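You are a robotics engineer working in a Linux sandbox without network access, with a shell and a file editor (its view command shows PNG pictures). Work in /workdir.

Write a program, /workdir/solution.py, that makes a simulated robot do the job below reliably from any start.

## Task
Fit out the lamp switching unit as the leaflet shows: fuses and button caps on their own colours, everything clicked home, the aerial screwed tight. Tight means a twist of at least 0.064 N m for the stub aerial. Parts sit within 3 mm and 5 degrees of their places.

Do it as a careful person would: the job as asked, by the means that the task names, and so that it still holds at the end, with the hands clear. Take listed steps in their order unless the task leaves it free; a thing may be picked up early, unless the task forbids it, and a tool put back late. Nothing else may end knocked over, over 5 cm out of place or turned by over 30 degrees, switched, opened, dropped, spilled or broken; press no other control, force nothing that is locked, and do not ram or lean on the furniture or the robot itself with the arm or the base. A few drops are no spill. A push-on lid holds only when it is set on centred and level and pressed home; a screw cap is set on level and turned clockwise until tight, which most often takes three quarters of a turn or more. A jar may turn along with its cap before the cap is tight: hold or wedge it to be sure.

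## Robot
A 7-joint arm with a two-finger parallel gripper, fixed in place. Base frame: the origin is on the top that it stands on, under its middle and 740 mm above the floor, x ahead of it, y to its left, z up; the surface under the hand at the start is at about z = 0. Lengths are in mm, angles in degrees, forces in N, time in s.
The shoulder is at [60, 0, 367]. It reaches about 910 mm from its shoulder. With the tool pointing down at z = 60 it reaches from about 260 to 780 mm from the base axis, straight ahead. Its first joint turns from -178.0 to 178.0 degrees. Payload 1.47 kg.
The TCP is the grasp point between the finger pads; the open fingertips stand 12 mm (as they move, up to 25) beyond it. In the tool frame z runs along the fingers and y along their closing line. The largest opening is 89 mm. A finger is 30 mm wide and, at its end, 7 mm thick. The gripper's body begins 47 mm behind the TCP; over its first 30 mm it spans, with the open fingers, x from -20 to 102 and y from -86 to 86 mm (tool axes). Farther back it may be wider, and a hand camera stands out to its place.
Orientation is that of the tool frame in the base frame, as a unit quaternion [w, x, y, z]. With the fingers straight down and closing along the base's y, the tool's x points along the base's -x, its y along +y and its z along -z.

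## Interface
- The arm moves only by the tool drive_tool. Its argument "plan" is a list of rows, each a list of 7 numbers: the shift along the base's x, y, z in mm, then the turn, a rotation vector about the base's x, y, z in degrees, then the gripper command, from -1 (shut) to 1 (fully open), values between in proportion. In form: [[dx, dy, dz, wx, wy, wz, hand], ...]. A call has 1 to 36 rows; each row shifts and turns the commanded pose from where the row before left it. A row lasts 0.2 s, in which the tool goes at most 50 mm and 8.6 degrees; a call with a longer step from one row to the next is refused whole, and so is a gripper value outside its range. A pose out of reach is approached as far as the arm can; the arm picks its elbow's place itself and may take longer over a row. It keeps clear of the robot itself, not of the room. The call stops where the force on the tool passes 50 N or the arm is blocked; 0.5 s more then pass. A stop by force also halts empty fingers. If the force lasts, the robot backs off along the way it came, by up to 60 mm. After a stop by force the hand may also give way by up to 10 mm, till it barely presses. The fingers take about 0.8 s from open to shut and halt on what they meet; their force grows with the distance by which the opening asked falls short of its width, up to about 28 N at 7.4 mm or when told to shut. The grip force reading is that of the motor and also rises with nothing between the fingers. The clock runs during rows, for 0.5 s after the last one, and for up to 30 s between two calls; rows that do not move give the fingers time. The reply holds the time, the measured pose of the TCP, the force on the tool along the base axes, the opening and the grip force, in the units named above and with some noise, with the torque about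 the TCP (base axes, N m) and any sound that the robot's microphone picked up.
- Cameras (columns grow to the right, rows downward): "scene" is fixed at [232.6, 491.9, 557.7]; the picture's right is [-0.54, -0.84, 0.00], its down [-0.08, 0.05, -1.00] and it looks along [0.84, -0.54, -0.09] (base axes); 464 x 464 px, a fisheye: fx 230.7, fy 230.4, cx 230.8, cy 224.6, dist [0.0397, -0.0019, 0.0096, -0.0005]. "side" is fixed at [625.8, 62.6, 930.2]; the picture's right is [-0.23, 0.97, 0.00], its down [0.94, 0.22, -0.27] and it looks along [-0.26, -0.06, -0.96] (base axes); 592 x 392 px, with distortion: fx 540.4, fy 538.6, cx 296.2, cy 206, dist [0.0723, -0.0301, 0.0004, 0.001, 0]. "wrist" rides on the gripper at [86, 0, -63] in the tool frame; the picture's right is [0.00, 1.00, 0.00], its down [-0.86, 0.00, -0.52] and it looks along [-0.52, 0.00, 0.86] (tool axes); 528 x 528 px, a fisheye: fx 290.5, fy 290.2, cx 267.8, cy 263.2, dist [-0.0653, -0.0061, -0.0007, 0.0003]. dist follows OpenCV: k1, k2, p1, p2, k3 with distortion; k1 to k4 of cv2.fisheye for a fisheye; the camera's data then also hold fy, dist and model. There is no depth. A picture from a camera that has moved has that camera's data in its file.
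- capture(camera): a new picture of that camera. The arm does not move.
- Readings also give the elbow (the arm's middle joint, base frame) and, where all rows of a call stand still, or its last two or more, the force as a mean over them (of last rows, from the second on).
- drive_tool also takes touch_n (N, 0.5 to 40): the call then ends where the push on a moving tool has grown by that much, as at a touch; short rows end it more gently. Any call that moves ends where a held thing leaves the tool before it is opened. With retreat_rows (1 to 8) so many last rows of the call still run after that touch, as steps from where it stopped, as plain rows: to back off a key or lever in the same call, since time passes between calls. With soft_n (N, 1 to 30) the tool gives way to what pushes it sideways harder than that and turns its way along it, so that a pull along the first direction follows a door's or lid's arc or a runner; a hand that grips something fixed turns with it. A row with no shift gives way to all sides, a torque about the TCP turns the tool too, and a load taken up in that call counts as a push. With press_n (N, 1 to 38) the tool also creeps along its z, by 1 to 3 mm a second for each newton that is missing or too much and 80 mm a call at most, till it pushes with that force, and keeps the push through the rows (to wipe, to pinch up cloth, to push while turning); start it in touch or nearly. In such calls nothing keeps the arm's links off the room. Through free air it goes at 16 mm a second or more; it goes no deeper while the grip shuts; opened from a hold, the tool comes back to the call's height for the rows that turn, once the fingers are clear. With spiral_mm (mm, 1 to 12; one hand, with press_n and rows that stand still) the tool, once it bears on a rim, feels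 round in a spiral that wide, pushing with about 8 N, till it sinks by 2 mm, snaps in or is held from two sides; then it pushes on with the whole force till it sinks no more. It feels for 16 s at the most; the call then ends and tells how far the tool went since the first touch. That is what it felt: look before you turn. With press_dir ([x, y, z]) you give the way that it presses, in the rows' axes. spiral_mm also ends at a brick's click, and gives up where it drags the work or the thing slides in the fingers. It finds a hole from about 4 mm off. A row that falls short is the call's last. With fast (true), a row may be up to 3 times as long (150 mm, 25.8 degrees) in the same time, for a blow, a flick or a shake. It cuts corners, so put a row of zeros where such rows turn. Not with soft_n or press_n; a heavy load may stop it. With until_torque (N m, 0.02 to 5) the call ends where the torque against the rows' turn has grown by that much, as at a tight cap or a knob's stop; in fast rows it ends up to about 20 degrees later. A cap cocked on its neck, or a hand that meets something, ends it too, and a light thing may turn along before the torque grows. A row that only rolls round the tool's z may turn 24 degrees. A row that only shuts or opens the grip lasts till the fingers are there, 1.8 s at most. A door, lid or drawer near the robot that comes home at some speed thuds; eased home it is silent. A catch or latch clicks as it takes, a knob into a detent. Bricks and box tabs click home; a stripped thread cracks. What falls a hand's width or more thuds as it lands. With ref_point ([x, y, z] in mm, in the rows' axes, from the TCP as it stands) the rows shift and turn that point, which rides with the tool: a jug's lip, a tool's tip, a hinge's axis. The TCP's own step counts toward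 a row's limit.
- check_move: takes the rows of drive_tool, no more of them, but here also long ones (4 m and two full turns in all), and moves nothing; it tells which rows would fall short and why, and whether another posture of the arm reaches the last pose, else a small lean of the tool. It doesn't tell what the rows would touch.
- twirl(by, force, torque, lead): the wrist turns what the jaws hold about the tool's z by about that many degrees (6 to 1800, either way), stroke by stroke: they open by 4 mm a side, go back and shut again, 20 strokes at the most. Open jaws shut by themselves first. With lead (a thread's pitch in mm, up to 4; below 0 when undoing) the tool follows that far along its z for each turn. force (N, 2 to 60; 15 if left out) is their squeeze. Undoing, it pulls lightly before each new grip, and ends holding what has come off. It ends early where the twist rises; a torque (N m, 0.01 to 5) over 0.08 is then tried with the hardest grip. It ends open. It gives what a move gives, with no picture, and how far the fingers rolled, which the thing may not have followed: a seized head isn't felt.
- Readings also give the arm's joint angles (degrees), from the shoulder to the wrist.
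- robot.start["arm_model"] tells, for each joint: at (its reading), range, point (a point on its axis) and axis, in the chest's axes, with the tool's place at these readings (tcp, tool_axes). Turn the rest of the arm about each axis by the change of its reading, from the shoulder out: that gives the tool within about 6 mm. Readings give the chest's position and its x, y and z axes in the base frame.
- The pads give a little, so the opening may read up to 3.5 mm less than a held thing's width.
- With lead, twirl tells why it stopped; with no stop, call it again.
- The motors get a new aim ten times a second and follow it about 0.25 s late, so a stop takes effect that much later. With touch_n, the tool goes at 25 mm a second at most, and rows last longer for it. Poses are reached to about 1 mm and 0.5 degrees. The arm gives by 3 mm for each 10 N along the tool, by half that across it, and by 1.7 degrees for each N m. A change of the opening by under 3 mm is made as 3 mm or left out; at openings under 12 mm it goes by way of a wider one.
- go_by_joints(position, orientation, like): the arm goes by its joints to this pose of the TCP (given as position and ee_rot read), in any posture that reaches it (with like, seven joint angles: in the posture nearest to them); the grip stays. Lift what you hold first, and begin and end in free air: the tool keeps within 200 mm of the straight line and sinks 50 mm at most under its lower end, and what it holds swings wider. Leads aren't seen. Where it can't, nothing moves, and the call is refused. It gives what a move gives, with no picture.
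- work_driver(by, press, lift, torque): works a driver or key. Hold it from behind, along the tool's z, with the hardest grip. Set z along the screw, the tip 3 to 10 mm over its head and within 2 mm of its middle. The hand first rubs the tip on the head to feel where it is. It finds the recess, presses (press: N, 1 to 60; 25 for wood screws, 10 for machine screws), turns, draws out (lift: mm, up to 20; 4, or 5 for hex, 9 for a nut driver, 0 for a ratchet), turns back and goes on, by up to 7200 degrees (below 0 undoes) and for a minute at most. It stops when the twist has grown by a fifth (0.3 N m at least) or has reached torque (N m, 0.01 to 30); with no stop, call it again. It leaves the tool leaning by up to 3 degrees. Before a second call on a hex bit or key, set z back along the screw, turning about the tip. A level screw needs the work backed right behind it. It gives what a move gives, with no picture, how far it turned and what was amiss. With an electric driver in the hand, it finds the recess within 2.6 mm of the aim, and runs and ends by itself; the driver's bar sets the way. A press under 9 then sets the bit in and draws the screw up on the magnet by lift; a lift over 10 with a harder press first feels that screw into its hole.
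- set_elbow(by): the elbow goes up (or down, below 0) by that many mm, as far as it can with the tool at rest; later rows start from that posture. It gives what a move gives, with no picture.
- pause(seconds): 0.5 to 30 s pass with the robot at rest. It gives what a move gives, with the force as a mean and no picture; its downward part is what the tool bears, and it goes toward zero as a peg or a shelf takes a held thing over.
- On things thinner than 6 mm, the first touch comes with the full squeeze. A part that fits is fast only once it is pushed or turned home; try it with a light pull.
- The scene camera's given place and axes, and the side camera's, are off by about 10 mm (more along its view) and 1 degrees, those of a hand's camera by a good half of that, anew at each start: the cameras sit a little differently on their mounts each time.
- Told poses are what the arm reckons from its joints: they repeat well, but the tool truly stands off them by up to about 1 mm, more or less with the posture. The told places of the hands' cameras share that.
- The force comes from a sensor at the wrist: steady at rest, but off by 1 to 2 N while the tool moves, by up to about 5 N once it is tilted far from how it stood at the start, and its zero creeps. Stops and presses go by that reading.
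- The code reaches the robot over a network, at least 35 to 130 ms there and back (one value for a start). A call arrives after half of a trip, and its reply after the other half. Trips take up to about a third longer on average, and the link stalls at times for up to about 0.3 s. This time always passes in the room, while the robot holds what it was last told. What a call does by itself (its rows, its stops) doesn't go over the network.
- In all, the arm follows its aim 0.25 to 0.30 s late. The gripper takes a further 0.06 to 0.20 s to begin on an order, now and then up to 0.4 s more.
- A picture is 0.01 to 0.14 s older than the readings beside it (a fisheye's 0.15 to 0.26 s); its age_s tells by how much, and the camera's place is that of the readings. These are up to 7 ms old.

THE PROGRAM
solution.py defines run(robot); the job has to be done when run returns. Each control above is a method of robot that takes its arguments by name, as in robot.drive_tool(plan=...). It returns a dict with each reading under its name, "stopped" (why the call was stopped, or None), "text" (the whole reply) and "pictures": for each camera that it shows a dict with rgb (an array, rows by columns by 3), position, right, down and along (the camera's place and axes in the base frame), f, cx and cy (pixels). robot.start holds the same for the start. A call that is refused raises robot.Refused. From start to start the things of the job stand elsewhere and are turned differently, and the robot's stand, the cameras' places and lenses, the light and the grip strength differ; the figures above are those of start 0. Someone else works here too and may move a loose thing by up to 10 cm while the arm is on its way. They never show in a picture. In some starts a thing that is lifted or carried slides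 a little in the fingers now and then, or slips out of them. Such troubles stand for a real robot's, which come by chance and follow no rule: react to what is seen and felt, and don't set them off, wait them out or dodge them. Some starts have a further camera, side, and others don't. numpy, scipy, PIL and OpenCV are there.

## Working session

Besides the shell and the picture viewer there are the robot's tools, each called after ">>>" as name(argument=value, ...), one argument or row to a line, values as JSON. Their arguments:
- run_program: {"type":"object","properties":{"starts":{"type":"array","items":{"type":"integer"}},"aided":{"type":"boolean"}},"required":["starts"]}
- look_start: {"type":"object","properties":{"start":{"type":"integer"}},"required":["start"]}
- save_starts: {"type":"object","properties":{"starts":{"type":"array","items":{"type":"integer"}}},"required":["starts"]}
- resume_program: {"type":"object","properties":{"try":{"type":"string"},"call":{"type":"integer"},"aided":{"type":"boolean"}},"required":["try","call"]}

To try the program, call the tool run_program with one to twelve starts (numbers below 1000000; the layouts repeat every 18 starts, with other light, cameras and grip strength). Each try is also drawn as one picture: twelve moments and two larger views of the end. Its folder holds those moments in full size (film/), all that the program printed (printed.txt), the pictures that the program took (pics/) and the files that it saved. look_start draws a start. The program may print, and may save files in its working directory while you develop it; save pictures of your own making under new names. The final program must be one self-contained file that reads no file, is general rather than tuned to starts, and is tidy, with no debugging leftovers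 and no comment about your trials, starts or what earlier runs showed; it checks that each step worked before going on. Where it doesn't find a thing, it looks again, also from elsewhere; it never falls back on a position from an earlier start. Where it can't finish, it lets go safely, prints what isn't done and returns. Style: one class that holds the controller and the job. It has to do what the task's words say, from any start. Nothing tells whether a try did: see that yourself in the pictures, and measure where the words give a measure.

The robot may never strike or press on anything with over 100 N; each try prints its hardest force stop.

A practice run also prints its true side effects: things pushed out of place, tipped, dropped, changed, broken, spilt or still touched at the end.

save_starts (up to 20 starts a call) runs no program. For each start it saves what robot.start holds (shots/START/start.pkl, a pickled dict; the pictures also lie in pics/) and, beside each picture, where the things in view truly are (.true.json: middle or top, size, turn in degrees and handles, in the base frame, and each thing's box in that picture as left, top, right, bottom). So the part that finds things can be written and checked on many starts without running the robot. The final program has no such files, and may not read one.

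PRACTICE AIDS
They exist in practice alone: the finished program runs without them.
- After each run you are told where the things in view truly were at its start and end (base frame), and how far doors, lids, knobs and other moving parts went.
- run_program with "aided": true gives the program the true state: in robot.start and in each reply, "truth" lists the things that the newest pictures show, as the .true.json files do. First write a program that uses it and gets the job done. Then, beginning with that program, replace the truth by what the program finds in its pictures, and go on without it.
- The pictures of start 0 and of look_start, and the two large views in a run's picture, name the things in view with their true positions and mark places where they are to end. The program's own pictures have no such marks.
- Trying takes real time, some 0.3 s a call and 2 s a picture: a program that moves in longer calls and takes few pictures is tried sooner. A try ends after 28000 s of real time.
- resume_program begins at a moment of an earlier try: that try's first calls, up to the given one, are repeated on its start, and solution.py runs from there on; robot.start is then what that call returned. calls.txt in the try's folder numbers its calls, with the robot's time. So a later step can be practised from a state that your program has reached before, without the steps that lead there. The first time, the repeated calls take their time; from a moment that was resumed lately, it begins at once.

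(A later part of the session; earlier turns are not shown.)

```bash
cd /workdir && cat src/f_job.py
```

```text
# ---------------------------------------------------------------- the robot at work

class Fitter:
    """Drives the arm, keeps track of the bench and fits the parts in the leaflet's order.

    A step that doesn't work out raises RuntimeError; the part is then begun afresh.
    """

    SEEDS = np.array([(-swivel, 25, swivel, 120, roll, bend, 0) for swivel, roll, bend in (
        (0, 0, 45), (0, 0, -45), (0, 90, 60), (0, -90, 60), (0, 160, 60), (0, -160, 60),
        (0, 80, -50), (0, -80, -50), (25, 0, 45), (-25, 0, 45), (50, 0, 45), (-50, 0, 45))], float)
    FEELING = ((0, 0), (1.5, 0), (-1.5, 0), (0, 1.4), (0, -1.4), (3, 0), (-3, 0))
    PATIENCE = 5400
    CELLS = np.dstack(np.meshgrid(np.arange(-600, 1001, 10.0), np.arange(-1000, 1001, 10.0),
                                  indexing='ij') + (np.zeros((161, 201)),))

    def __init__(self, robot):
        self.robot = robot
        model = robot.start['arm_model']
        chest = pose(np.array(robot.start['chest axes']).T, robot.start['chest position'])
        self.rest = np.array(model['at'])
        self.limits = np.array(model['range'], float).T
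        self.pivots = carry(chest, model['point'])
        self.axes = unit_length(np.array(model['axis']) @ chest[:3, :3].T)
        self.tool_at_rest = chest @ pose(Rotation.from_matrix(
            np.array(model['tool_axes']).T).as_matrix(), model['tcp'])

        self.troubles = RuntimeError, ValueError, robot.Refused
        self.mount, self.balance = np.eye(4), None
        self.unit = Record(form=unit_shape(), frame=None)
        self.leaflet = self.wall = self.held = None
        self.loose, self.seats, self.printed = [], [], ()
        self.bench, self.bare, self.known, self.seen = np.zeros((4,) + self.CELLS.shape[:2], bool)
        self.to_clutter = self.to_wall = np.full(self.bare.shape, 1e3)
        self.hope = np.zeros(self.bare.shape)
        self.floor, self.wary, self.bold, self.slack = 270, False, False, 12
        self.opening = robot.start['finger_gap']
        self.snaps, self.zero = 0, np.zeros(3)
        self.heed(robot.start)
        self.lens_place = inverse(self.tool) @ camera_pose(robot.start['pictures']['wrist'])

    # ------------------------------------------------------------ commands and readings

    def heed(self, reply):
        w, x, y, z = reply['ee_rot']
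        self.tool = pose(Rotation.from_quat([x, y, z, w]).as_matrix(), reply['position'])
        self.joints = np.array(reply['joint angles'])
        self.gap, self.clock = reply['finger_gap'], reply['time_s']
        self.force = np.array(reply['wrist_force'])
        self.snaps += any(line.startswith('heard') and ('snap' in line or 'click' in line)
                          for line in reply['text'].splitlines())
        if self.held and self.gap < self.held.width - 4:
            self.held = None
            self.hope_for(self.tool[:3, 3], 70, 40)
            raise RuntimeError('it slipped out of the fingers')
        return reply

    def nudge(self, shift, turn=(0, 0, 0), step=40, rests=2, **guard):
        """Shift and turn the tool, in rows of a given length; tells why it stopped short."""
        rows = int(np.clip(np.ceil(max(length(shift) / step, length(turn) / 8)), 1, 36 - rests))
        hand = [float(np.clip(2 * self.opening / 89 - 1, -1, 1))]
        plan = [(np.append(shift, turn) / rows).tolist() + hand] * rows + [[0] * 6 + hand] * rests
        return self.heed(self.robot.drive_tool(plan=plan, **guard))['stopped']

    def move(self, target, **manner):
        return self.nudge((target - self.tool)[:3, 3], turn_between(self.tool, target), **manner)

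    def creep(self, target):
        """Go to a pose through space that ought to be free, ready to stop at a touch."""
        if self.move(target, touch_n=8) or length((target - self.tool)[:3, 3]) > 3:
            raise RuntimeError('the hand was held up on its way')

    def settle(self, target):
        for _ in range(3):
            shift, turn = (target - self.tool)[:3, 3], turn_between(self.tool, target)
            if abs(shift).max() < 0.2 and abs(turn).max() < 0.3:
                break
            self.nudge(0.8 * shift, 0.8 * turn)

    def set_hand(self, opening):
        if abs(opening - self.opening) > 1:
            self.opening = opening
            self.nudge(0 * Z, rests=2)

    def rise(self):
        """Lift the hand, and what it holds, clear of all that lies on the bench."""
        short = self.floor + 8 - carry(self.tool, self.outline_of_hand())[:, 2].min()
        if short > 3:
            ways = [short * Z, short * Z - self.tool[:3, 2] * short]
            self.nudge(max(ways, key=lambda way: min(
                15, self.room(carry(shifted(self.tool, way), self.outline_of_hand())).min())))

    # ------------------------------------------------------------ the arm's kinematics

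    def chain(self, joints):
        """Tool poses, joint axes and joint places for rows of joint angles."""
        frame = np.tile(np.eye(4), (len(joints), 1, 1))
        step, axes, places = frame.copy(), [], []
        for axis, pivot, angles in zip(self.axes, self.pivots, np.radians(joints - self.rest).T):
            cross = np.cross(np.eye(3), axis)
            step[:, :3, :3] = (np.eye(3) + np.sin(angles)[:, None, None] * cross
                               + (1 - np.cos(angles))[:, None, None] * (cross @ cross))
            step[:, :3, 3] = pivot - step[:, :3, :3] @ pivot
            frame = frame @ step
            axes.append(frame[:, :3, :3] @ axis)
            places.append(frame[:, :3, :3] @ pivot + frame[:, :3, 3])
        return frame @ self.tool_at_rest, np.stack(axes, 1), np.stack(places, 1)

    def solve(self, targets, seeds, rounds):
        """Joint angles for tool poses, the elbow kept as in the seeds, and which ones will do."""
        joints = np.array(seeds, float)
        for remaining in range(rounds, -1, -1):
            tools, axes, places = self.chain(joints)
            turns = Rotation.from_matrix(targets[:, :3, :3] @ tools[:, :3, :3].swapaxes(1, 2))
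            errors = np.c_[(targets - tools)[:, :3, 3] / 200, turns.as_rotvec()]
            if remaining == 0:
                break
            slopes = np.concatenate(
                [np.cross(axes, tools[:, None, :3, 3] - places) / 200, axes], 2)
            hold = np.diag([0, 0, 0.02 if remaining > 4 else 0.001, 0, 0, 0, 0])
            pull = np.radians(seeds - joints) @ hold * (remaining > 4)
            steps = np.degrees(np.linalg.solve(
                slopes @ slopes.swapaxes(1, 2) + hold + np.eye(7) * 1e-3,
                slopes @ errors[..., None] + pull[..., None])[..., 0])
            joints += steps / np.maximum(1, abs(steps).max(1) / 25)[:, None]
            joints[:, 4::2] = (joints[:, 4::2] + 180) % 360 - 180
            joints[:, 3] = np.maximum(joints[:, 3], 33)
        inside = ((joints > self.limits[0] + 5) & (joints < self.limits[1] - 5)).all(1)
        inside &= (joints[:, 1] > -35) & (abs(joints[:, 2]) < 70)
        return joints, inside & (length(errors) < 0.004) & (self.arm_room(joints) > 8)

    def strain(self, joints):
        """How awkward postures are: twisted, near a joint's limit or with the wrist straight."""
        slack = np.minimum(joints - self.limits[0], self.limits[1] - joints)
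        return (abs(joints[:, 2]) / 40 + abs(joints[:, 4]) / 150 + (55 - joints[:, 3]).clip(0) / 12
                + (-22 - joints[:, 1]).clip(0) / 5 + (22 - slack).clip(0).sum(1) / 14
                + (1 - abs(joints[:, 5]) / 15).clip(0))

    def reachable(self, ways):
        """Those of the ways that the arm can follow, each with its best first posture."""
        firsts, lasts = (np.repeat([way.path[end] for way in ways], len(self.SEEDS), 0)
                         for end in (0, -1))
        seeds = np.tile(self.SEEDS, (len(ways), 1))
        seeds[:, 0] += bearing((firsts[:, :3, 3] - 200 * firsts[:, :3, 2] - self.pivots[0]).T)
        starts, good = self.solve(firsts, seeds, 28)
        ends, also = self.solve(lasts, starts, 10)
        costs = ((self.strain(starts) + self.strain(ends)) / 2 + abs(ends - starts).max(1) / 60
                 + abs(starts - self.joints).max(1) / 200)
        costs[~(good & also) | (abs(ends - starts).max(1) > 45)] = np.inf
        for way, cost, postures in zip(ways, costs.reshape(len(ways), -1),
                                       starts.reshape(len(ways), -1, 7)):
            way.posture, way.total = postures[cost.argmin()], way.cost + cost.min()
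        return [way for way in ways if way.total < np.inf]

    # ------------------------------------------------------------ keeping clear

    def cell_of(self, points):
        index = np.round((points[..., :2] - self.CELLS[0, 0, :2]) / 10).astype(int)
        return tuple(np.moveaxis(index.clip(0, np.array(self.bare.shape) - 1), -1, 0))

    def room(self, points):
        """Distance of points from the tall things: stand, leaflet, wall and other gear."""
        cell, heights = self.cell_of(points), points[..., 2]
        room = np.minimum(distance(STAND, points), self.to_wall[cell] - 50 * (heights > 130))
        room = np.minimum(room, np.maximum(self.to_clutter[cell], heights - 115))
        if self.leaflet:
            room = np.minimum(room, distance(LEAFLET, carry(inverse(self.leaflet.frame), points)))
        return room

    def arm_room(self, joints):
        """Least clearance of the arm's links from the room, and of the hand from the arm."""
        tools, axes, places = self.chain(joints)
        elbow, wrist, flange = places[:, 3], places[:, 4], places[:, 6]
        shoulder, head = places[:, 1], flange - 97 * axes[:, 6]
        upper = [shoulder + share * (places[:, 2] - shoulder) for share in (0.3, 0.65, 1)]
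        fore = [wrist - back * axes[:, 4] for back in (300, 220, 140, 70)]
        balls = np.stack([elbow] + fore + [wrist, head, (head + flange) / 2, flange], 1)
        radii = np.array([70, 55, 50, 50, 60, 72, 52, 48, 46])
        room = (np.minimum(self.room(balls), balls[..., 2] - 25) - radii).min(1)
        hand = carry(tools, hand_points(40)[1][::5])
        for ball, radius in [(b, 65) for b in upper] + [(b, 50) for b in fore[:3]]:
            room = np.minimum(room, length(hand - ball[:, None]).min(1) - radius)
        return room

    def outline_of_hand(self):
        fingers, body = hand_points(round(self.gap))
        held = [carry(self.held.hold, self.held.form.corners)] if self.held else []
        return np.vstack([fingers[::12], body[::3], fingertip_corners(round(self.gap))] + held)

    def leeway(self, way, things):
        """The least room to spare round the hand along a way."""
        room = np.inf
        for gap in way.gaps:
            for points, margin in zip(hand_points(round(gap)), (0.6, 5)):
                points = carry(np.array(way.path), points).reshape(-1, 3)
                room = min(room, (self.room(points[::2]).min() - 3) / 6,
                           points[:, 2].min() - 6 if margin > 1 else np.inf)
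                low = points[points[:, 2] < 85]
                for thing in things:
                    local, corners = carry(inverse(thing.frame), low), thing.form.corners
                    near = ((local > corners.min(0) - 9) & (local < corners.max(0) + 9)).all(1)
                    if near.any():
                        room = min(room, distance(thing.form, local[near]).min() - margin)
                    if room < 0:
                        return room
        return room

    def feasible(self, ways, things):
        """Those of the ways that are clear of the things and within reach, the best first."""
        def clear():
            for way in sorted(ways, key=lambda way: way.cost):
                room = self.leeway(way, things)
                if room >= 0:
                    way.cost += max(0, 2 - room)
                    yield way

        candidates, waiting, allowance = clear(), [], 3
        while batch := list(itertools.islice(candidates, 14)):
            waiting = sorted(waiting + self.reachable(batch), key=lambda way: way.total)
            allowance += 0.5
            while waiting and waiting[0].total < batch[-1].cost + allowance:
                yield waiting.pop(0)
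        yield from waiting

    def clearances(self, joints):
        """Per posture: the hand's room from tall things, its height over low ones, the arm's room."""
        points = carry(self.chain(joints)[0], self.outline_of_hand())
        return np.c_[self.room(points).min(1), points[..., 2].min(1) - self.floor + 10,
                     self.arm_room(joints)]

    def leg_room(self, start, end):
        """The least clearances on a straight move in joint angles, but for those near its ends."""
        joints = np.linspace(start, end, int(abs(end - start).max() / 3) + 3)
        room = self.clearances(joints)
        gain = 0.3 * np.linspace(0, abs(end - start).max(), len(joints))[:, None] - 3
        return np.where(room < np.minimum(room[0] + gain, room[-1] + gain[::-1]), room, 99).min(0)

    def waypoints(self, start, goal):
        """Roomy postures near the straight move to a goal, with the hand raised or drawn in."""
        random, count = np.random.default_rng(0), 450
        shares = random.integers(0, 3, (count, 3))[:, [0, 1, 0, 1, 2, 2, 2]] / 2
        bases = start + (goal - start) * shares
        changes = random.uniform(0.1, 1, (count, 1)) * random.normal(
            [0, -25, 0, 8, 0, 0, 0], [20, 18, 0, 25, 15, 20, 0], (count, 7))
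        changes[:, 5] -= 0.6 * (changes[:, 1] + changes[:, 3]) * np.cos(np.radians(bases[:, 4]))
        joints = np.clip(bases + changes, self.limits[0] + 10, self.limits[1] - 10)
        return joints[(joints[:, 1] > -30) & (joints[:, 3] > 40)
                      & (self.chain(joints)[0][:, 2, 3] < 470)
                      & (self.clearances(joints).min(1) > 20)]

    def routes(self, goal):
        """Lists of postures that lead to the goal by clear straight moves in joint angles.

        Routes by up to two waypoints are tried, the shortest first; each try makes its like dearer.
        """
        @lru_cache(maxsize=None)
        def room(first, second):
            return self.leg_room(stops[first], stops[second])

        stops = [self.joints, goal]
        if (room(0, 1) >= [45, 20, 20]).all():
            yield self.hops(*stops)
        stops = np.vstack([stops, self.waypoints(*stops)])
        spans = length((stops[:, None] - stops) * [1, 1, 1, 0.7, 0.4, 0.4, 0.1])
        tolls = 6 * np.exp(-(spans / 18) ** 2) + np.diag(np.full(len(stops), np.inf))
        spans += 8 * (spans > 0)
        for wanted, tries in (([45, 20, 20], 50), ([20, 20, 20], 200), ([10, 16, 8], 150)):
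            costs = spans[0][:, None] + spans + spans[1]
            for _ in range(tries):
                a, b = np.unravel_index(costs.argmin(), costs.shape)
                if (room(0, a) < wanted).any():
                    costs += tolls[a][:, None]
                elif (room(b, 1) < wanted).any():
< truncated lines 276-678 >
...up a part for a seat, after a last look at it from just above."""
        part = self.find(seat)
        way = self.begin(self.grips(part, seat))
        before, view = part.frame, self.photograph()
        self.polish(part, part.views * bool(self.props_of(part)) + [view])
        part.match = agreement([view], part)
        way.path = [part.frame @ inverse(before) @ tool for tool in way.path]
        seat.tried.append(way.path[-1])
        if not is_plain(part, 0.5):
            raise RuntimeError('it is not where it was')
        if self.leeway(way, self.obstacles(part)) < -0.5:
            raise RuntimeError('it lies too near something else')
        self.pick(part, way)
        seat.doubted.clear()

    def pick(self, part, way):
        """Close the fingers on a part; where they go close to its support, they feel for it first."""
        above, tool = way.path[-2:]
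        self.creep(way.path[0])
        self.creep(above)
        self.settle(above)
        height, error = lowest(tool, way.held.width) - underside(part), 0.0
        feeling = height < 3.2 and underside(part) < self.level_at(middle_of(part)) + 0.1
        if self.nudge(-(4 + (height + 4.5) * feeling) * Z, step=0.6, touch_n=4):
            error = lowest(self.tool, self.gap) - underside(part)
            if error > 2.2:
                raise RuntimeError('the fingers met something')
        self.settle(shifted(tool, (error - height * (height < 1.3)) * Z))
        self.set_hand(0)
        held = way.held
        if not -3 < self.gap - held.width < 1.5:
            self.set_hand(way.gaps[0])
            raise RuntimeError('the fingers did not close on it')
        held.hold = settled(inverse(self.tool) @ shifted(part.frame, error * Z), held.axis, part)
        held.play = np.cross(Z, tool[:3, 1]) @ tool[:3, :3]
        self.held, self.loose = held, self.things_but(part)[1:]
        self.nudge(7 * Z, step=4)
        self.move(way.path[0], step=15)

    def spots(self, seat):
        """Roomy places on the bench that are in easy reach and new to a seat's part."""
        def depth(mask):
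            return 10 * cv2.distanceTransform(mask.astype(np.uint8), cv2.DIST_L2, 5)

        free = self.bare & (self.off_unit(self.CELLS) > 0) & (self.room(self.CELLS + 5 * Z) > 30)
        for thing in self.loose:
            free &= distance(thing.form, carry(inverse(thing.frame), self.CELLS)) > 5
        room = depth(free)
        merit = (np.minimum(room, 80) + np.minimum(depth(self.bench), 150) / 3
                 + np.minimum(self.room(self.CELLS + 100 * Z), 200) / 5
                 - abs(length(self.CELLS - 60 * X) - 400) / 6
                 - length(self.CELLS - self.unit.frame[:3, 3]) / 12
                 - sum(25 * (length(self.CELLS - spot) < 70) for spot in seat.spots))
        for _ in range(4):
            spot = self.CELLS.reshape(-1, 3)[np.where(room > 25, merit, -np.inf).argmax()]
            room[length(self.CELLS - spot) < 90] = 0
            yield spot

    def ways_down(self, seat):
        """Ways to put down what is held; first those after which it is best fitted."""
        ways = []
        for spot in self.spots(seat):
            for way in self.feasible(layings(self.held, spot), self.obstacles()):
                way.total += min([grip.total for grip in self.direct_grips(way.part, seat, 2)] + [30])
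                ways.append(way)
            if any(way.total < 9.5 for way in ways):
                break
        return sorted(ways, key=lambda way: way.total)

    def put_down(self, seat):
        way = self.begin(self.ways_down(seat))
        spot = middle_of(way.part) * [1, 1, 0]
        view = self.photograph()
        if min(surround([view], spot, radius) for radius in (8, 20, 32)) < 0.8:
            self.bare &= length(self.CELLS - spot) > 30
            raise RuntimeError('the place to put it down is taken')
        self.creep(way.path[-2])
        self.nudge(-12.5 * Z, step=1, touch_n=4)
        self.nudge(0.3 * max(0, self.force[2] - 1) * Z)
        self.let_go(way)
        way.part.match = way.part.support = 1.0
        seat.spots.append(spot)
        self.loose.append(way.part)

    def let_go(self, way):
        self.held = None
        self.set_hand(way.gaps[1])
        self.move(way.path[0], step=20)

    # ------------------------------------------------------------ fitting

    def bear_down(self, limit):
        """Push straight down in short steps, up to a load; yields the load after each step.

        The hand gives way where it is guided sideways. Under load the arm also strays sideways by
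        itself, and is then brought back to its line.
        """
        line = self.tool[:3, 3].copy()
        for _ in range(40):
            felt = self.force - self.zero
            side, load = felt * [1, 1, 0], felt[2]
            if load > limit:
                return
            give = unit_length(side) * max(0, length(side) - 0.1 * max(load, 5))
            line += unit_length(give) * max(0, (self.tool[:3, 3] - line) @ unit_length(give))
            back = (line - self.tool[:3, 3]) * [1, 1, 0]
            step = np.clip((limit - load) / 3, 0.5, 1.4 if load < 1 else 1)
            self.nudge(0.15 * give + 0.7 * back - step * Z)
            yield (self.force - self.zero)[2]

    def ease_off(self):
        """Give way until the hand bears on nothing."""
        for _ in range(8):
            felt = self.force - self.zero + 0.3 * Z
            if length(felt) < 1:
                break
            self.nudge(felt * [0.12, 0.12, 0.24])

    def true_hold(self, view, way):
        """Correct the hold, and a way, by where the part shows; tells whether it has kept still.

        A small shift is put down to the one direction that was not felt when it was picked up.
        """
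        part, axes = view.load.pop(), view.camera[:3, :3]
        before, sight = part.frame, middle_of(part) - view.camera[:3, 3]
        support = refine([view], part, [self.unit], [0.5, 3, 0.01, 0.01, 0.01, 0.01], (8, 4, 2, 2),
                         axes)
        shift, play = (part.frame - before)[:3, 3] @ axes[:, 1], self.tool[:3, :3] @ self.held.play
        if support < 0.2 or abs(shift) > 2.5:
            return False
        shown = np.cross(play, sight) @ axes[:, 0] / (sight @ axes[:, 2])
        slide = shift * shown / (shown ** 2 + 0.25)
        self.held.hold = shifted(self.held.hold, slide * self.held.play)
        way.path = [shifted(tool, -slide * play) for tool in way.path]
        return True

    def line_up(self, way, seat):
        """Take a view, and true a way to the unit as it shows there and in the way's last view."""
        planned, view = self.unit.frame, self.photograph()
        way.views = getattr(way, 'views', []) + [view]
        if not self.sees_unit(way.views[-2:], seat.place):
            raise RuntimeError('the unit is not where it was')
        way.path = [self.unit.frame @ inverse(planned) @ tool for tool in way.path]
        return view

    def install(self, seat):
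        """Carry the held part to its seat and push it in as far as the grip allows."""
        self.held.chances -= 1
        way = self.begin(self.feasible(seatings(self.held, self.home_of(seat)), self.obstacles()))
        self.line_up(way, seat)
        self.creep(shifted(way.path[2], 8 * Z))
        if not self.true_hold(self.line_up(way, seat), way) and len(seat.spots) < 4:
            self.held.chances = 0
            raise RuntimeError('it has shifted in the fingers')
        try:
            self.insert(seat, way)
        finally:
            if not self.held:
                seat.rise = 0.0  # a part that is lost here may have dropped into its socket
        self.let_go(way)
        self.gauge(seat)
        seat.fast &= seat.rise < 3

    def insert(self, seat, way):
        """Feel for the socket round the place where it was seen, and push the part down it."""
        fit, mouth = FITS[seat.kind], way.path[2]
        across = mouth[:3, 1]
        for ahead, aside in self.FEELING:
            gate = shifted(mouth, 3 * Z + ahead * np.cross(across, Z) + aside * across)
            self.creep(gate)
            self.settle(gate)
            self.zero = self.force
            if seat.kind == 'radio' and self.nudge(-6 * Z, step=0.6, touch_n=2):
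                self.wriggle()
            entered = self.push_in(seat, way)
            self.ease_off()
            if entered:
                seat.rise = max(0.0, fit.mouth - fit.home - (mouth - self.tool)[2, 3])
                self.dress_unit()
                return
            self.nudge((gate - self.tool)[2, 3] * Z, step=2)
        self.held.chances = 0
        raise RuntimeError('it does not go into its socket')

    def wriggle(self):
        """Circle out and back under a light push, so that a part on a rim finds its way in."""
        angles = np.linspace(0, 1260, 36)
        track = 2 * np.sin(np.pi * (angles / angles[-1]) ** 1.6)[:, None] * toward(angles[:, None])
        plan = [step.tolist() + [0, 0, 0, -1] for step in np.diff(track, axis=0)]
        self.heed(self.robot.drive_tool(plan=plan, press_n=4, press_dir=[0, 0, -1]))

    def push_in(self, seat, way):
        """Push the held part down; tells whether it is in its socket rather than on or beside it.

        A rim stops a part dead. Blades in their contacts drag more and more as they go in.
        """
        fit, bladed = FITS[seat.kind], seat.kind in BLADED
        deepest = fit.mouth - fit.home - way.short + (2 if way.short < 1 else 0.5)
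        snaps, before, met, depth = self.snaps, 0.0, 0.0, 0.0
        for load in self.bear_down(fit.push):
            depth = (way.path[2] - self.tool)[2, 3]
            met, before = depth if before < 2.5 else met, load
            seat.fast = self.snaps > snaps and load > 13
            stopped = load > 9 and depth - met < 0.5 and (bladed or depth < 2)
            if self.snaps == snaps and (stopped or bladed and depth > 4.2 and load < 2.5):
                return False
            if seat.fast or depth > deepest:
                break
        return self.snaps > snaps or depth > 2

    def come_down_on(self, seat, height, turns, gap):
        """Bring the upright hand over a part in its socket, its tips to end at a height on it."""
        home = self.home_of(seat)
        ways = downward_ways(carry(home, height * Z), bearing(home[:3, 0]) + np.array(turns), gap,
                             self.floor + 15 - home[2, 3] - height)
        way = self.begin(self.feasible(ways, [self.unit_without(seat)] + self.obstacles()[1:]))
        self.gauge(seat, self.line_up(way, seat))
        return way if self.is_near(way) else self.begin([way])

    def press(self, seat):
        """Press a part that stands in its socket home with the shut fingertips."""
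        fit, snaps = FITS[seat.kind], self.snaps
        turns = (90, 270) if seat.kind == 'fuse' else (0, 90, 180, 270)
        way = self.come_down_on(seat, seat.form.corners[:, 2].max(), turns, 0)
        gate = shifted(way.path[-1], (fit.mouth - fit.home + 2) * Z)
        self.creep(gate)
        self.settle(gate)
        self.zero = self.force
        for _ in self.bear_down(24):
            if (way.path[-1] - self.tool)[2, 3] > 3:
                break
        rise = (self.tool - way.path[-1])[2, 3]
        self.move(way.path[0], step=10)
        self.gauge(seat)
        seat.fast = abs(rise) < (2.8 if self.snaps > snaps else 1.8)
        seat.presses += 1
        if not seat.fast and seat.presses % 2 == 0:
            self.take_back(seat)
            raise RuntimeError('it does not go home')

    def take_back(self, seat):
        """Count the part in a seat as loose again, so that it is taken out and fitted anew."""
        self.loose.append(Record(kind=seat.kind, colour=seat.colour, form=seat.form, match=1.0,
                                 support=1.0, frame=shifted(self.home_of(seat), seat.rise * Z)))
        seat.rise = None
        self.dress_unit()

    def screw(self, seat):
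        """Take the standing aerial from above and turn it until it is tight."""
        way = self.come_down_on(seat, 15.5, range(0, 360, 30), 26)
        self.creep(way.path[-1])
        self.settle(way.path[-1])
        for _ in range(6):
            reply = self.heed(self.robot.twirl(by=1600, force=40, torque=0.085, lead=0.75))
            seat.fast = 'torque' in (reply['stopped'] or '') and reply['fingers rolled'] < 10
            if seat.fast:
                break
        self.opening = self.gap
        self.set_hand(way.gaps[0])
        self.nudge((way.path[0] - self.tool)[2, 3] * Z, step=20)
        self.gauge(seat)

    # ------------------------------------------------------------ the job

    def advance(self, seat):
        """Take the next step toward filling a seat."""
        if self.held:
            (self.install if self.held.chances else self.put_down)(seat)
        elif seat.rise is None:
            self.fetch(seat)
        else:
            (self.screw if seat.kind == 'aerial' else self.press)(seat)

    def fill(self, seat):
        """Work on a seat until its part is fast in it, or too much has gone wrong."""
        troubled = False
        for step in range(20):
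            if seat.fast or self.clock > self.PATIENCE:
                break
            self.bold = step % 10 > 5
            try:
                if troubled:
                    self.take_bearings()
                self.advance(seat)
                troubled = False
            except self.troubles as trouble:
                print(f'{seat.colour} {seat.kind}: {trouble}')
                troubled = True
        self.empty_hand(seat)

    def empty_hand(self, seat):
        """Put down whatever is still held: at a good spot, or else gently where the hand is."""
        with suppress(*self.troubles):
            if self.held:
                self.put_down(seat)
        if self.held:
            self.held, width = None, self.held.width
            self.nudge(-self.tool[2, 3] * Z, step=4, touch_n=4)
            self.set_hand(width + 10)
            self.hope_for(self.tool[:3, 3], 50, 40)

    def work(self):
        """Do the leaflet's steps in their order, as far as each one can be finished."""
        for _ in range(4):
            try:
                self.study()
                break
            except self.troubles as trouble:
                print(f'Looking again, as {trouble}')
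        else:
            print('Not done: nothing is fitted, as the unit could not be made out')
            return
        for kind in FITS:
            step = [seat for seat in self.seats if seat.kind == kind]
            for seat in step * 2:
                self.fill(seat)
            if not all(seat.fast for seat in step):
                break
        self.floor += 70
        self.rise()
        for seat in self.seats:
            if not seat.fast:
                print(f'Not done: the {seat.colour} {seat.kind} is not fitted')


def run(robot):
    Fitter(robot).work()
```

```bash
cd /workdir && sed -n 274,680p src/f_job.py
```

```text
                    costs += tolls[a][:, None]
                elif (room(b, 1) < wanted).any():
                    costs += tolls[b]
                else:
                    costs += np.outer(tolls[a].clip(0, 6), tolls[b].clip(0, 6)) / 2
                    costs[a, b] = np.inf
                    if (room(a, b) >= wanted).all():
                        yield [hop for i, j in ((0, a), (a, b), (b, 1)) if i != j
                               for hop in self.hops(stops[i], stops[j])]

    def hops(self, start, end):
        """Split a move by joints into short pieces in which the tool sinks but little."""
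        places = self.chain(np.linspace(start, end, 9))[0][:, :3, 3]
        if (min(places[0, 2], places[-1, 2]) - places[:, 2].min() < 30
                and abs(end - start)[:6].max() < 45 and length(places[-1] - places[0]) < 320):
            return [end]
        return self.hops(start, (start + end) / 2) + self.hops((start + end) / 2, end)

    def hop(self, joints, frame=None, halvings=2):
        """Go by the joints to a posture, in halves if need be; tells whether the arm got there."""
        frame = self.chain(joints[None])[0][0] if frame is None else frame
        x, y, z, w = Rotation.from_matrix(frame[:3, :3]).as_quat().tolist()
        try:
            reply = self.robot.go_by_joints(position=frame[:3, 3].tolist(),
                                            orientation=[w, x, y, z], like=joints.tolist())
        except self.robot.Refused:
            return (halvings > 0 and self.hop((self.joints + joints) / 2, None, halvings - 1)
                    and self.hop(joints, frame, halvings - 1))
        if self.heed(reply)['stopped']:
            raise RuntimeError('the arm was stopped on its way')
        return (abs(self.joints - joints) < [45, 10, 45, 10, 45, 10, 45]).all()

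    def is_near(self, way):
        return (length((way.path[0] - self.tool)[:3, 3]) < 35
                and abs(way.posture - self.joints).max() < 25)

    def travel(self, way):
        """Bring the tool to the first pose of a way; tells whether there was a route."""
        if self.is_near(way):
            self.creep(way.path[0])
            return True
        self.rise()
        return any(all(map(self.hop, route[:-1])) and self.hop(route[-1], way.path[0])
                   for route in itertools.islice(self.routes(way.posture), 5))

    def begin(self, ways):
        """Go, with the hand set for it, to the start of the first way that the arm can get to."""
        for way in itertools.islice(ways, 7):
            if not self.held:
                self.rise()
                self.set_hand(way.gaps[0])
            if self.travel(way):
                return way
        raise RuntimeError('the arm has no clear way to it')

    # ------------------------------------------------------------ looking

    def photograph(self):
        """A view from the hand; it also serves to notice that the leaflet has been moved."""
        picture = self.robot.capture(camera='wrist')['pictures']['wrist']
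        view = make_view(picture, self.tool, self.gap, self.mount)
        view.load = self.in_hand()
        if self.balance is not None:
            read_colours(view, self.balance)
            forget(view, view.load)
            if self.wary and leaflet_misfit(view, self.leaflet.frame) > self.slack:
                self.wary, self.slack = False, self.slack + 6
                raise RuntimeError('the leaflet has been moved')
            explain(view, [self.leaflet] * self.wary)
        return view

    def look_at(self, place, reach, turn=0):
        """A view of a place, if there is one to be had; turn asks for it from another side."""
        ways = []
        for swing, tilt, far in itertools.product(
                range(-180, 180, 30), (20, 0, 35, 50, 65, -20), (1, 1.3, 1.7, 2.2)):
            tool = pose(facing(bearing(place) + turn + swing, tilt))
            camera = tool @ self.lens_place
            tool[:3, 3] = place - camera[:3, 2] * reach * far - camera[:3, 3]
            sight = place - camera[:3, 2] * np.linspace(25, reach * far, 12)[:, None]
            hand = carry(tool, self.outline_of_hand())
            if self.room(sight).min() > 3 and hand[:, 2].min() > self.floor + 8:
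                cost = (abs(swing) / 50 + abs(tilt - 15) / 30 + 4 * (far - 1)
                        + max(0, 60 - self.room(hand).min()) / 25)
                ways.append(Record(path=[tool], gaps=[self.gap], cost=cost))
        if any(map(self.travel, itertools.islice(self.feasible(ways, []), 4))):
            return self.photograph()
        return None

    def in_hand(self):
        return [Record(form=self.held.form, frame=self.tool @ self.held.hold)] if self.held else []

    def survey(self):
        """Look over the bench from above until the unit and the leaflet are found."""
        self.floor, self.wary = 270, False
        views = [self.photograph()]
        side = 1 if self.joints[6] > 0 else -1
        for azimuths in ((-75, -40, -5, 30, 65), (-57, -22, 12, 47), (-110, 95)):
            for azimuth in azimuths:
                tool = pose(facing(azimuth + side * 155, 0), 400 * toward(azimuth) + 325 * Z)
                ways = [Record(path=[tool], gaps=[self.gap], cost=0)]
                if any(map(self.travel, self.feasible(ways, []))):
                    views.append(self.photograph())
            self.balance = colour_balance([view.raw for view in views])
            for view in views:
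                read_colours(view, self.balance)
                forget(view, view.load)
            (match, unit), (votes, leaflet) = find_unit(views, self.unit.form), find_leaflet(views)
            if match > 0.22 and votes > 40:
                self.unit.frame, self.leaflet = unit, Record(form=LEAFLET, frame=leaflet)
                refit_leaflet(views, self.leaflet)
                self.floor, self.wary = 130, True
                return views
        raise RuntimeError('the unit or its leaflet is not to be seen')

    def study(self):
        """Read the unit's colours, true the camera on it and note what lies about."""
        views = self.survey()
        self.wall = inverse(self.leaflet.frame)
        for view in views:
            explain(view, [self.leaflet, self.unit])
        self.chart(views)
        place = self.unit.frame[:3, 3] + BOARD * Z
        close = [view for turn in (150, 75, 0, -90) if (view := self.look_at(place, 270, turn))]
        if len(close) < 2 or min(agreement([view], self.unit) for view in close) < 0.1:
            raise RuntimeError('the unit does not show well')

        def votes(*printed):
            return likeness(close, unit_shape(*printed), self.unit.frame[None])[0][0]

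        pads = max(itertools.permutations(FUSE_COLOURS), key=votes)
        discs = max(itertools.permutations(CAP_COLOURS), key=lambda order: votes(pads, order))
        self.printed = pads, discs
        self.seats = seats_of(pads, discs)
        self.dress_unit()
        self.mount = calibrate(close + views_of(views, place), self.unit, self.mount,
                               (12, 8, 5, 3, 2, 2))
        for view in views + close:
            view.camera = view.told @ self.mount
            forget(view, [])
        refit_leaflet(views + close, self.leaflet)
        for view in views + close:
            explain(view, [self.leaflet])
        self.bare, self.known, self.seen = np.zeros((3,) + self.bare.shape, bool)
        self.hope_for(place, 280, 1)
        self.take_stock(views + close)
        for part in self.loose:
            part.views = []

    # ------------------------------------------------------------ keeping track of the unit

    def unit_without(self, left_out):
        """The unit with the parts that stand in its seats, but for one."""
        fitted = tuple((seat.kind, seat.colour, seat.place[:2] + (seat.place[2] + round(seat.rise),))
                       for seat in self.seats if seat.rise is not None and seat is not left_out)
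        return Record(form=unit_shape(*self.printed, fitted), frame=self.unit.frame)

    def dress_unit(self):
        self.unit.form = self.unit_without(None).form
        self.floor = max(52, self.unit.form.corners[:, 2].max() + 10)

    def home_of(self, seat):
        return self.unit.frame @ pose(place=seat.place)

    def off_unit(self, places):
        return (abs(carry(inverse(self.unit.frame), places)[..., :2]) - [124, 82]).max(-1)

    def level_at(self, place):
        """The height of the surface at a place: the unit's board or the bench top."""
        return self.unit.frame[2, 3] + BOARD if self.off_unit(place) < -4 else 0.0

    def sees_unit(self, views, about=BOARD * Z):
        """Whether views show the unit near where it was; its frame is then trued about a point."""
        for spread, reaches in (([3, 3, 0.7, 0.15, 0.15, 1], (6, 3, 2, 2)),
                                ([8, 8, 0.5, 0.15, 0.15, 3], (16, 10, 6, 3, 2, 2))):
            trial = Record(form=self.unit.form, frame=self.unit.frame)
            if refine(views, trial, [], spread, reaches) > 0.48 and agreement(views[-1:], trial) > 0.1:
                self.unit.frame = pose(spin(Z, bearing(trial.frame[:3, 0])),
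                                       carry(trial.frame, about)) @ pose(place=np.negative(about))
                return True
        return False

    def follow_unit(self):
        """Look at the unit afresh, as it may have been moved; tells whether it was found."""
        for turn, reach in ((0, 290), (70, 360), (-70, 360), (150, 420)):
            view = self.look_at(self.unit.frame[:3, 3], reach, turn)
            if view and self.sees_unit([view]):
                return True
            match, frame = find_unit([view], self.unit.form) if view else (0, None)
            if match > 0.2:
                self.unit.frame = frame
                if self.sees_unit([view]):
                    return True
        return False

    def take_bearings(self):
        """Make sure of the unit, and survey the bench again if it or the leaflet is lost."""
        if not (self.wary and self.follow_unit()):
            self.survey()
            self.dress_unit()
            if not self.follow_unit():
                raise RuntimeError('the unit is not to be seen')

    def gauge(self, seat, view=None):
        """See how far a part stands above its home, and that it is there at all."""
        def height(view):
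            return standing_height(view, seat, self.home_of(seat), self.unit_without(seat))

        place, rise = self.home_of(seat)[:3, 3], height(view or self.line_up(Record(path=[]), seat))
        if rise is None and (view := self.look_at(place, 190, bearing(self.tool[:3, 1])
                                                  - bearing(place))):
            rise = height(view) if self.sees_unit([view], seat.place) else None
        seat.rise = rise
        self.dress_unit()
        if rise is None:
            seat.fast = False
            self.hope_for(place, 50, 20)
            raise RuntimeError('it is not in its socket')

    # ------------------------------------------------------------ keeping track of the bench

    def chart(self, views):
        """Map the free bench top, the other gear on it and where it ends at the wall."""
        def away_from(mask):
            return 10 * cv2.distanceTransform(np.uint8(~mask), cv2.DIST_L2, 5).clip(0, 100) - 5

        for view in views:
            where, shown = pixels_of(view, self.CELLS)
            ranges = length(self.CELLS - view.camera[:3, 3])
            shown &= ranges < 900
            self.bare |= shown & (view.floor[where] > 0.4)
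            self.known |= shown & (view.ground[where] > 0.3)
            self.seen |= shown
            self.hope *= 1 - 0.75 * (shown & (ranges < 400))
        self.known |= self.off_unit(self.CELLS) < 20
        _, labels, stats, _ = cv2.connectedComponentsWithStats(broad(self.bare, 3))
        top = np.isin(labels, 1 + np.flatnonzero(stats[1:, 4] > 0.1 * stats[1:, 4].max()))
        hull = cv2.convexHull(cv2.findNonZero(top.astype(np.uint8)))
        self.bench = cv2.fillConvexPoly(np.zeros(top.shape, np.uint8), hull, 1) > 0
        along, behind, _ = np.moveaxis(carry(self.wall, self.CELLS), -1, 0)
        wall = (~self.bench & (behind > 0) & self.seen) | (behind > 150 + 0.3 * abs(along))
        self.to_wall = away_from(wall & (length(self.CELLS) > 510))
        self.to_clutter = away_from(broad(self.bench & self.seen & ~self.known, 7) > 0)

    def take_stock(self, views, wanted=None):
        """Note the loose parts that some views show: off the unit, or at the wanted places."""
        racks = [thing for thing in self.loose if thing.kind == 'rack']
        for view in views:
            explain(view, [self.unit] + racks)
        kinds = sorted({(seat.kind, seat.colour) for seat in self.seats if seat.rise is None})
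        found = find_parts(views, kinds + [('rack', 'rack')] * (not racks),
                           lambda place: [0] if self.off_unit(place) > 0 else [BOARD, 16],
                           wanted or (lambda place: self.off_unit(place) > 0))
        for part in sorted(found, key=lambda part: (part.kind != 'rack', -part.match)):
            others = [other for other in self.loose if other.kind == 'rack'
                      or length(middle_of(other) - middle_of(part)) > 16]
            self.loose = others if part.kind != 'rack' else self.loose
            self.polish(part, part.views[:2])
            if part.kind != 'rack' or (part.support > 0.25 and not racks):
                self.loose.append(part)
            racks = [thing for thing in self.loose if thing.kind == 'rack']
        self.chart(views)
        return found

    def props_of(self, part, margin=1):
        """The things other than the bench top that a part may be resting on."""
        corners = carry(part.frame, part.form.corners) * [1, 1, 0] + Z
        return [thing for thing in self.things_but(part)
                if (thing is self.unit or thing.kind == 'rack') and part.kind != 'rack'
                and distance(thing.form, carry(inverse(thing.frame), corners)).min() < margin]

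    def things_but(self, part):
        return [self.unit] + [thing for thing in self.loose if thing is not part]

    def obstacles(self, part=None):
        """What the hand keeps clear of; of the loose parts, only the plain ones unless it is bold."""
        return [thing for thing in self.things_but(part) if thing is self.unit
                or thing.kind == 'rack' or not self.bold and is_plain(thing, 0.5)]

    def polish(self, part, views):
        """Fit a loose part's frame to its edges; with two views a propped one may also tilt."""
        near = [thing for thing in self.things_but(part)
                if length(middle_of(thing) - middle_of(part)) < 200]
        free = len(views) > 1 and self.props_of(part)
        part.views = views
        part.support = refine(views, part, near, [3, 3, 3, 12, 12, 8] if free
                              else [3, 3, 0.01, 0.01, 0.01, 8], (4, 3, 2, 2))
        hover = underside(part) - self.level_at(middle_of(part))
        part.frame = shifted(part.frame, -hover * (hover < 1.8) * Z)

    def hope_for(self, place, spread, weight):
        """Count the surroundings of a place as likelier to hold a part that is missing."""
        self.hope += weight * np.exp(-0.5 * (length((self.CELLS - place)[..., :2]) / spread) ** 2)

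    def search(self, turn):
        """Look where a missing part is likeliest to lie, given where the camera has been."""
        likely = self.hope * (self.bench & (self.room(self.CELLS + 5 * Z) > 0)
                              & (length(self.CELLS - self.pivots[0]) < 980))
        place = self.CELLS.reshape(-1, 3)[(cv2.blur(likely, (15, 15)) * (likely > 0)).argmax()]
        self.hope *= 1 - 0.5 * (length(self.CELLS - place) < 90)
        if view := self.look_at(place, 270, turn):
            near_unit = self.off_unit(place) < 150 and self.sees_unit([view])
            self.take_stock([view], (lambda place: True) if near_unit else None)

    def find(self, seat):
        """A loose part for a seat, made sure of from close by."""
        def doubts(part):
            return (sum(length(middle_of(part) - place) < 20 for place in seat.doubted)
                    + 2 * (part.kind != seat.kind))

        self.rise()
        self.set_hand(60)
        searches = 0
        for _ in range(14):
            likely = [part for part in self.loose
                      if seat.colour in AKIN.get(part.colour, [part.colour]) and doubts(part) < 3]
            if not likely:
                self.search(50 * searches)
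                searches += 1
                continue
            guess = max(likely, key=lambda part: part.match - 0.3 * doubts(part))
            place = middle_of(guess)
            failures = sum(length(tool[:3, 3] - place) < 45 for tool in seat.tried)
            turn = 70 * (doubts(guess) * (guess.kind == seat.kind) + failures)
            for part in self.look_closely(guess, turn):
                if ((part.kind, part.colour) == (seat.kind, seat.colour)
                        and is_plain(self.size_up(part, turn), 0.65)):
                    return part
            seat.doubted.append(place)
            self.hope_for(place, 70, 3)
        seat.doubted.clear()
        self.hope_for(self.unit.frame[:3, 3], 280, 1)
        raise RuntimeError('it is not to be found')

    def look_closely(self, guess, turn):
        """The parts that a close view shows in place of one that was seen from farther off."""
        place, view = middle_of(guess), self.look_at(middle_of(guess), 175, turn)
        self.loose = self.things_but(guess)[1:]
        if not view:
            return []
        if self.off_unit(place) < 10:
            self.sees_unit([view])
        found = self.take_stock([view], lambda at: length(at - place) < 130 and (
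            self.off_unit(at) > 0 or length(at - place) < 30))
        return [part for part in found if length(middle_of(part) - place) < 30]

    def size_up(self, part, turn):
        """Take a second view of a part that may be propped or shows badly, and read it afresh."""
        props = self.props_of(part, 4)
        if (props or part.support < 0.6) and (
                second := self.look_at(middle_of(part), 150, turn + 110)):
            views = [part.views[0], second]
            for rack in props[props[:1] == [self.unit]:]:
                self.polish(rack, views)
            self.reread(part, views)
        return part

    def reread(self, part, views):
        """Weigh the ways in which a part may be lying against each other, in two views."""
        for view in views:
            forget(view, [self.leaflet])
            explain(view, self.things_but(part))
        pixel = project(views[0], carry(part.frame, heart_of(part.form, part.colour)))
        manner = (((2, 10, 18), (2, 2, 3, 14, 14, 10)) if self.props_of(part, 4)
                  else ((0,), (3, 3, 0, 0, 0, 7)))
        readings = [part] + lay(views, pixel, part.kind, part.colour, *manner)
        self.loose = self.things_but(part)[1:]
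        for reading in readings:
            self.polish(reading, views)
            reading.match = agreement(views, reading)
        best = max(readings, key=lambda rival: rival.match + rival.support + 0.1 * (rival is part))
        vars(part).update(vars(best))
        self.loose.append(part)

    # ------------------------------------------------------------ picking up and putting down

    def untried(self, ways, seat):
        """The ways to a grip, those like one that was tried before costing more."""
        for way, tool in itertools.product(ways, seat.tried):
            way.cost += 3 * (length((way.path[-1] - tool)[:3, 3]) < 8
                             and length(turn_between(way.path[-1], tool)) < 10)
        return ways

    def direct_grips(self, part, seat, most=6):
        """Clear grips on a part after which it has a clear way into its seat, the best first."""
        grips, things = [], self.obstacles(part)
        ways = self.untried(fitting_grips(part), seat)
        for way in itertools.islice(self.feasible(ways, things), most):
            onward = next(self.feasible(seatings(way.held, self.home_of(seat)), things), None)
            if onward:
                way.held.chances = 3
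                way.total += onward.total
                grips.append(way)
        return sorted(grips, key=lambda way: way.total)

    def grips(self, part, seat):
        """Grips on a part: easy ones to fit it, then some that only move it, then the hard ones."""
        direct = self.direct_grips(part, seat)[:3]
        yield from (way for way in direct if way.total < 9 + 3 * len(seat.spots))
        ways = self.untried(carrying_grips(part), seat)
        yield from itertools.islice(self.feasible(ways, self.obstacles(part)), 3)
        yield from direct

    def fetch(self, seat):
        """Pick up a part for a seat, after a last look at it from just above."""
        part = self.find(seat)
        way = self.begin(self.grips(part, seat))
```

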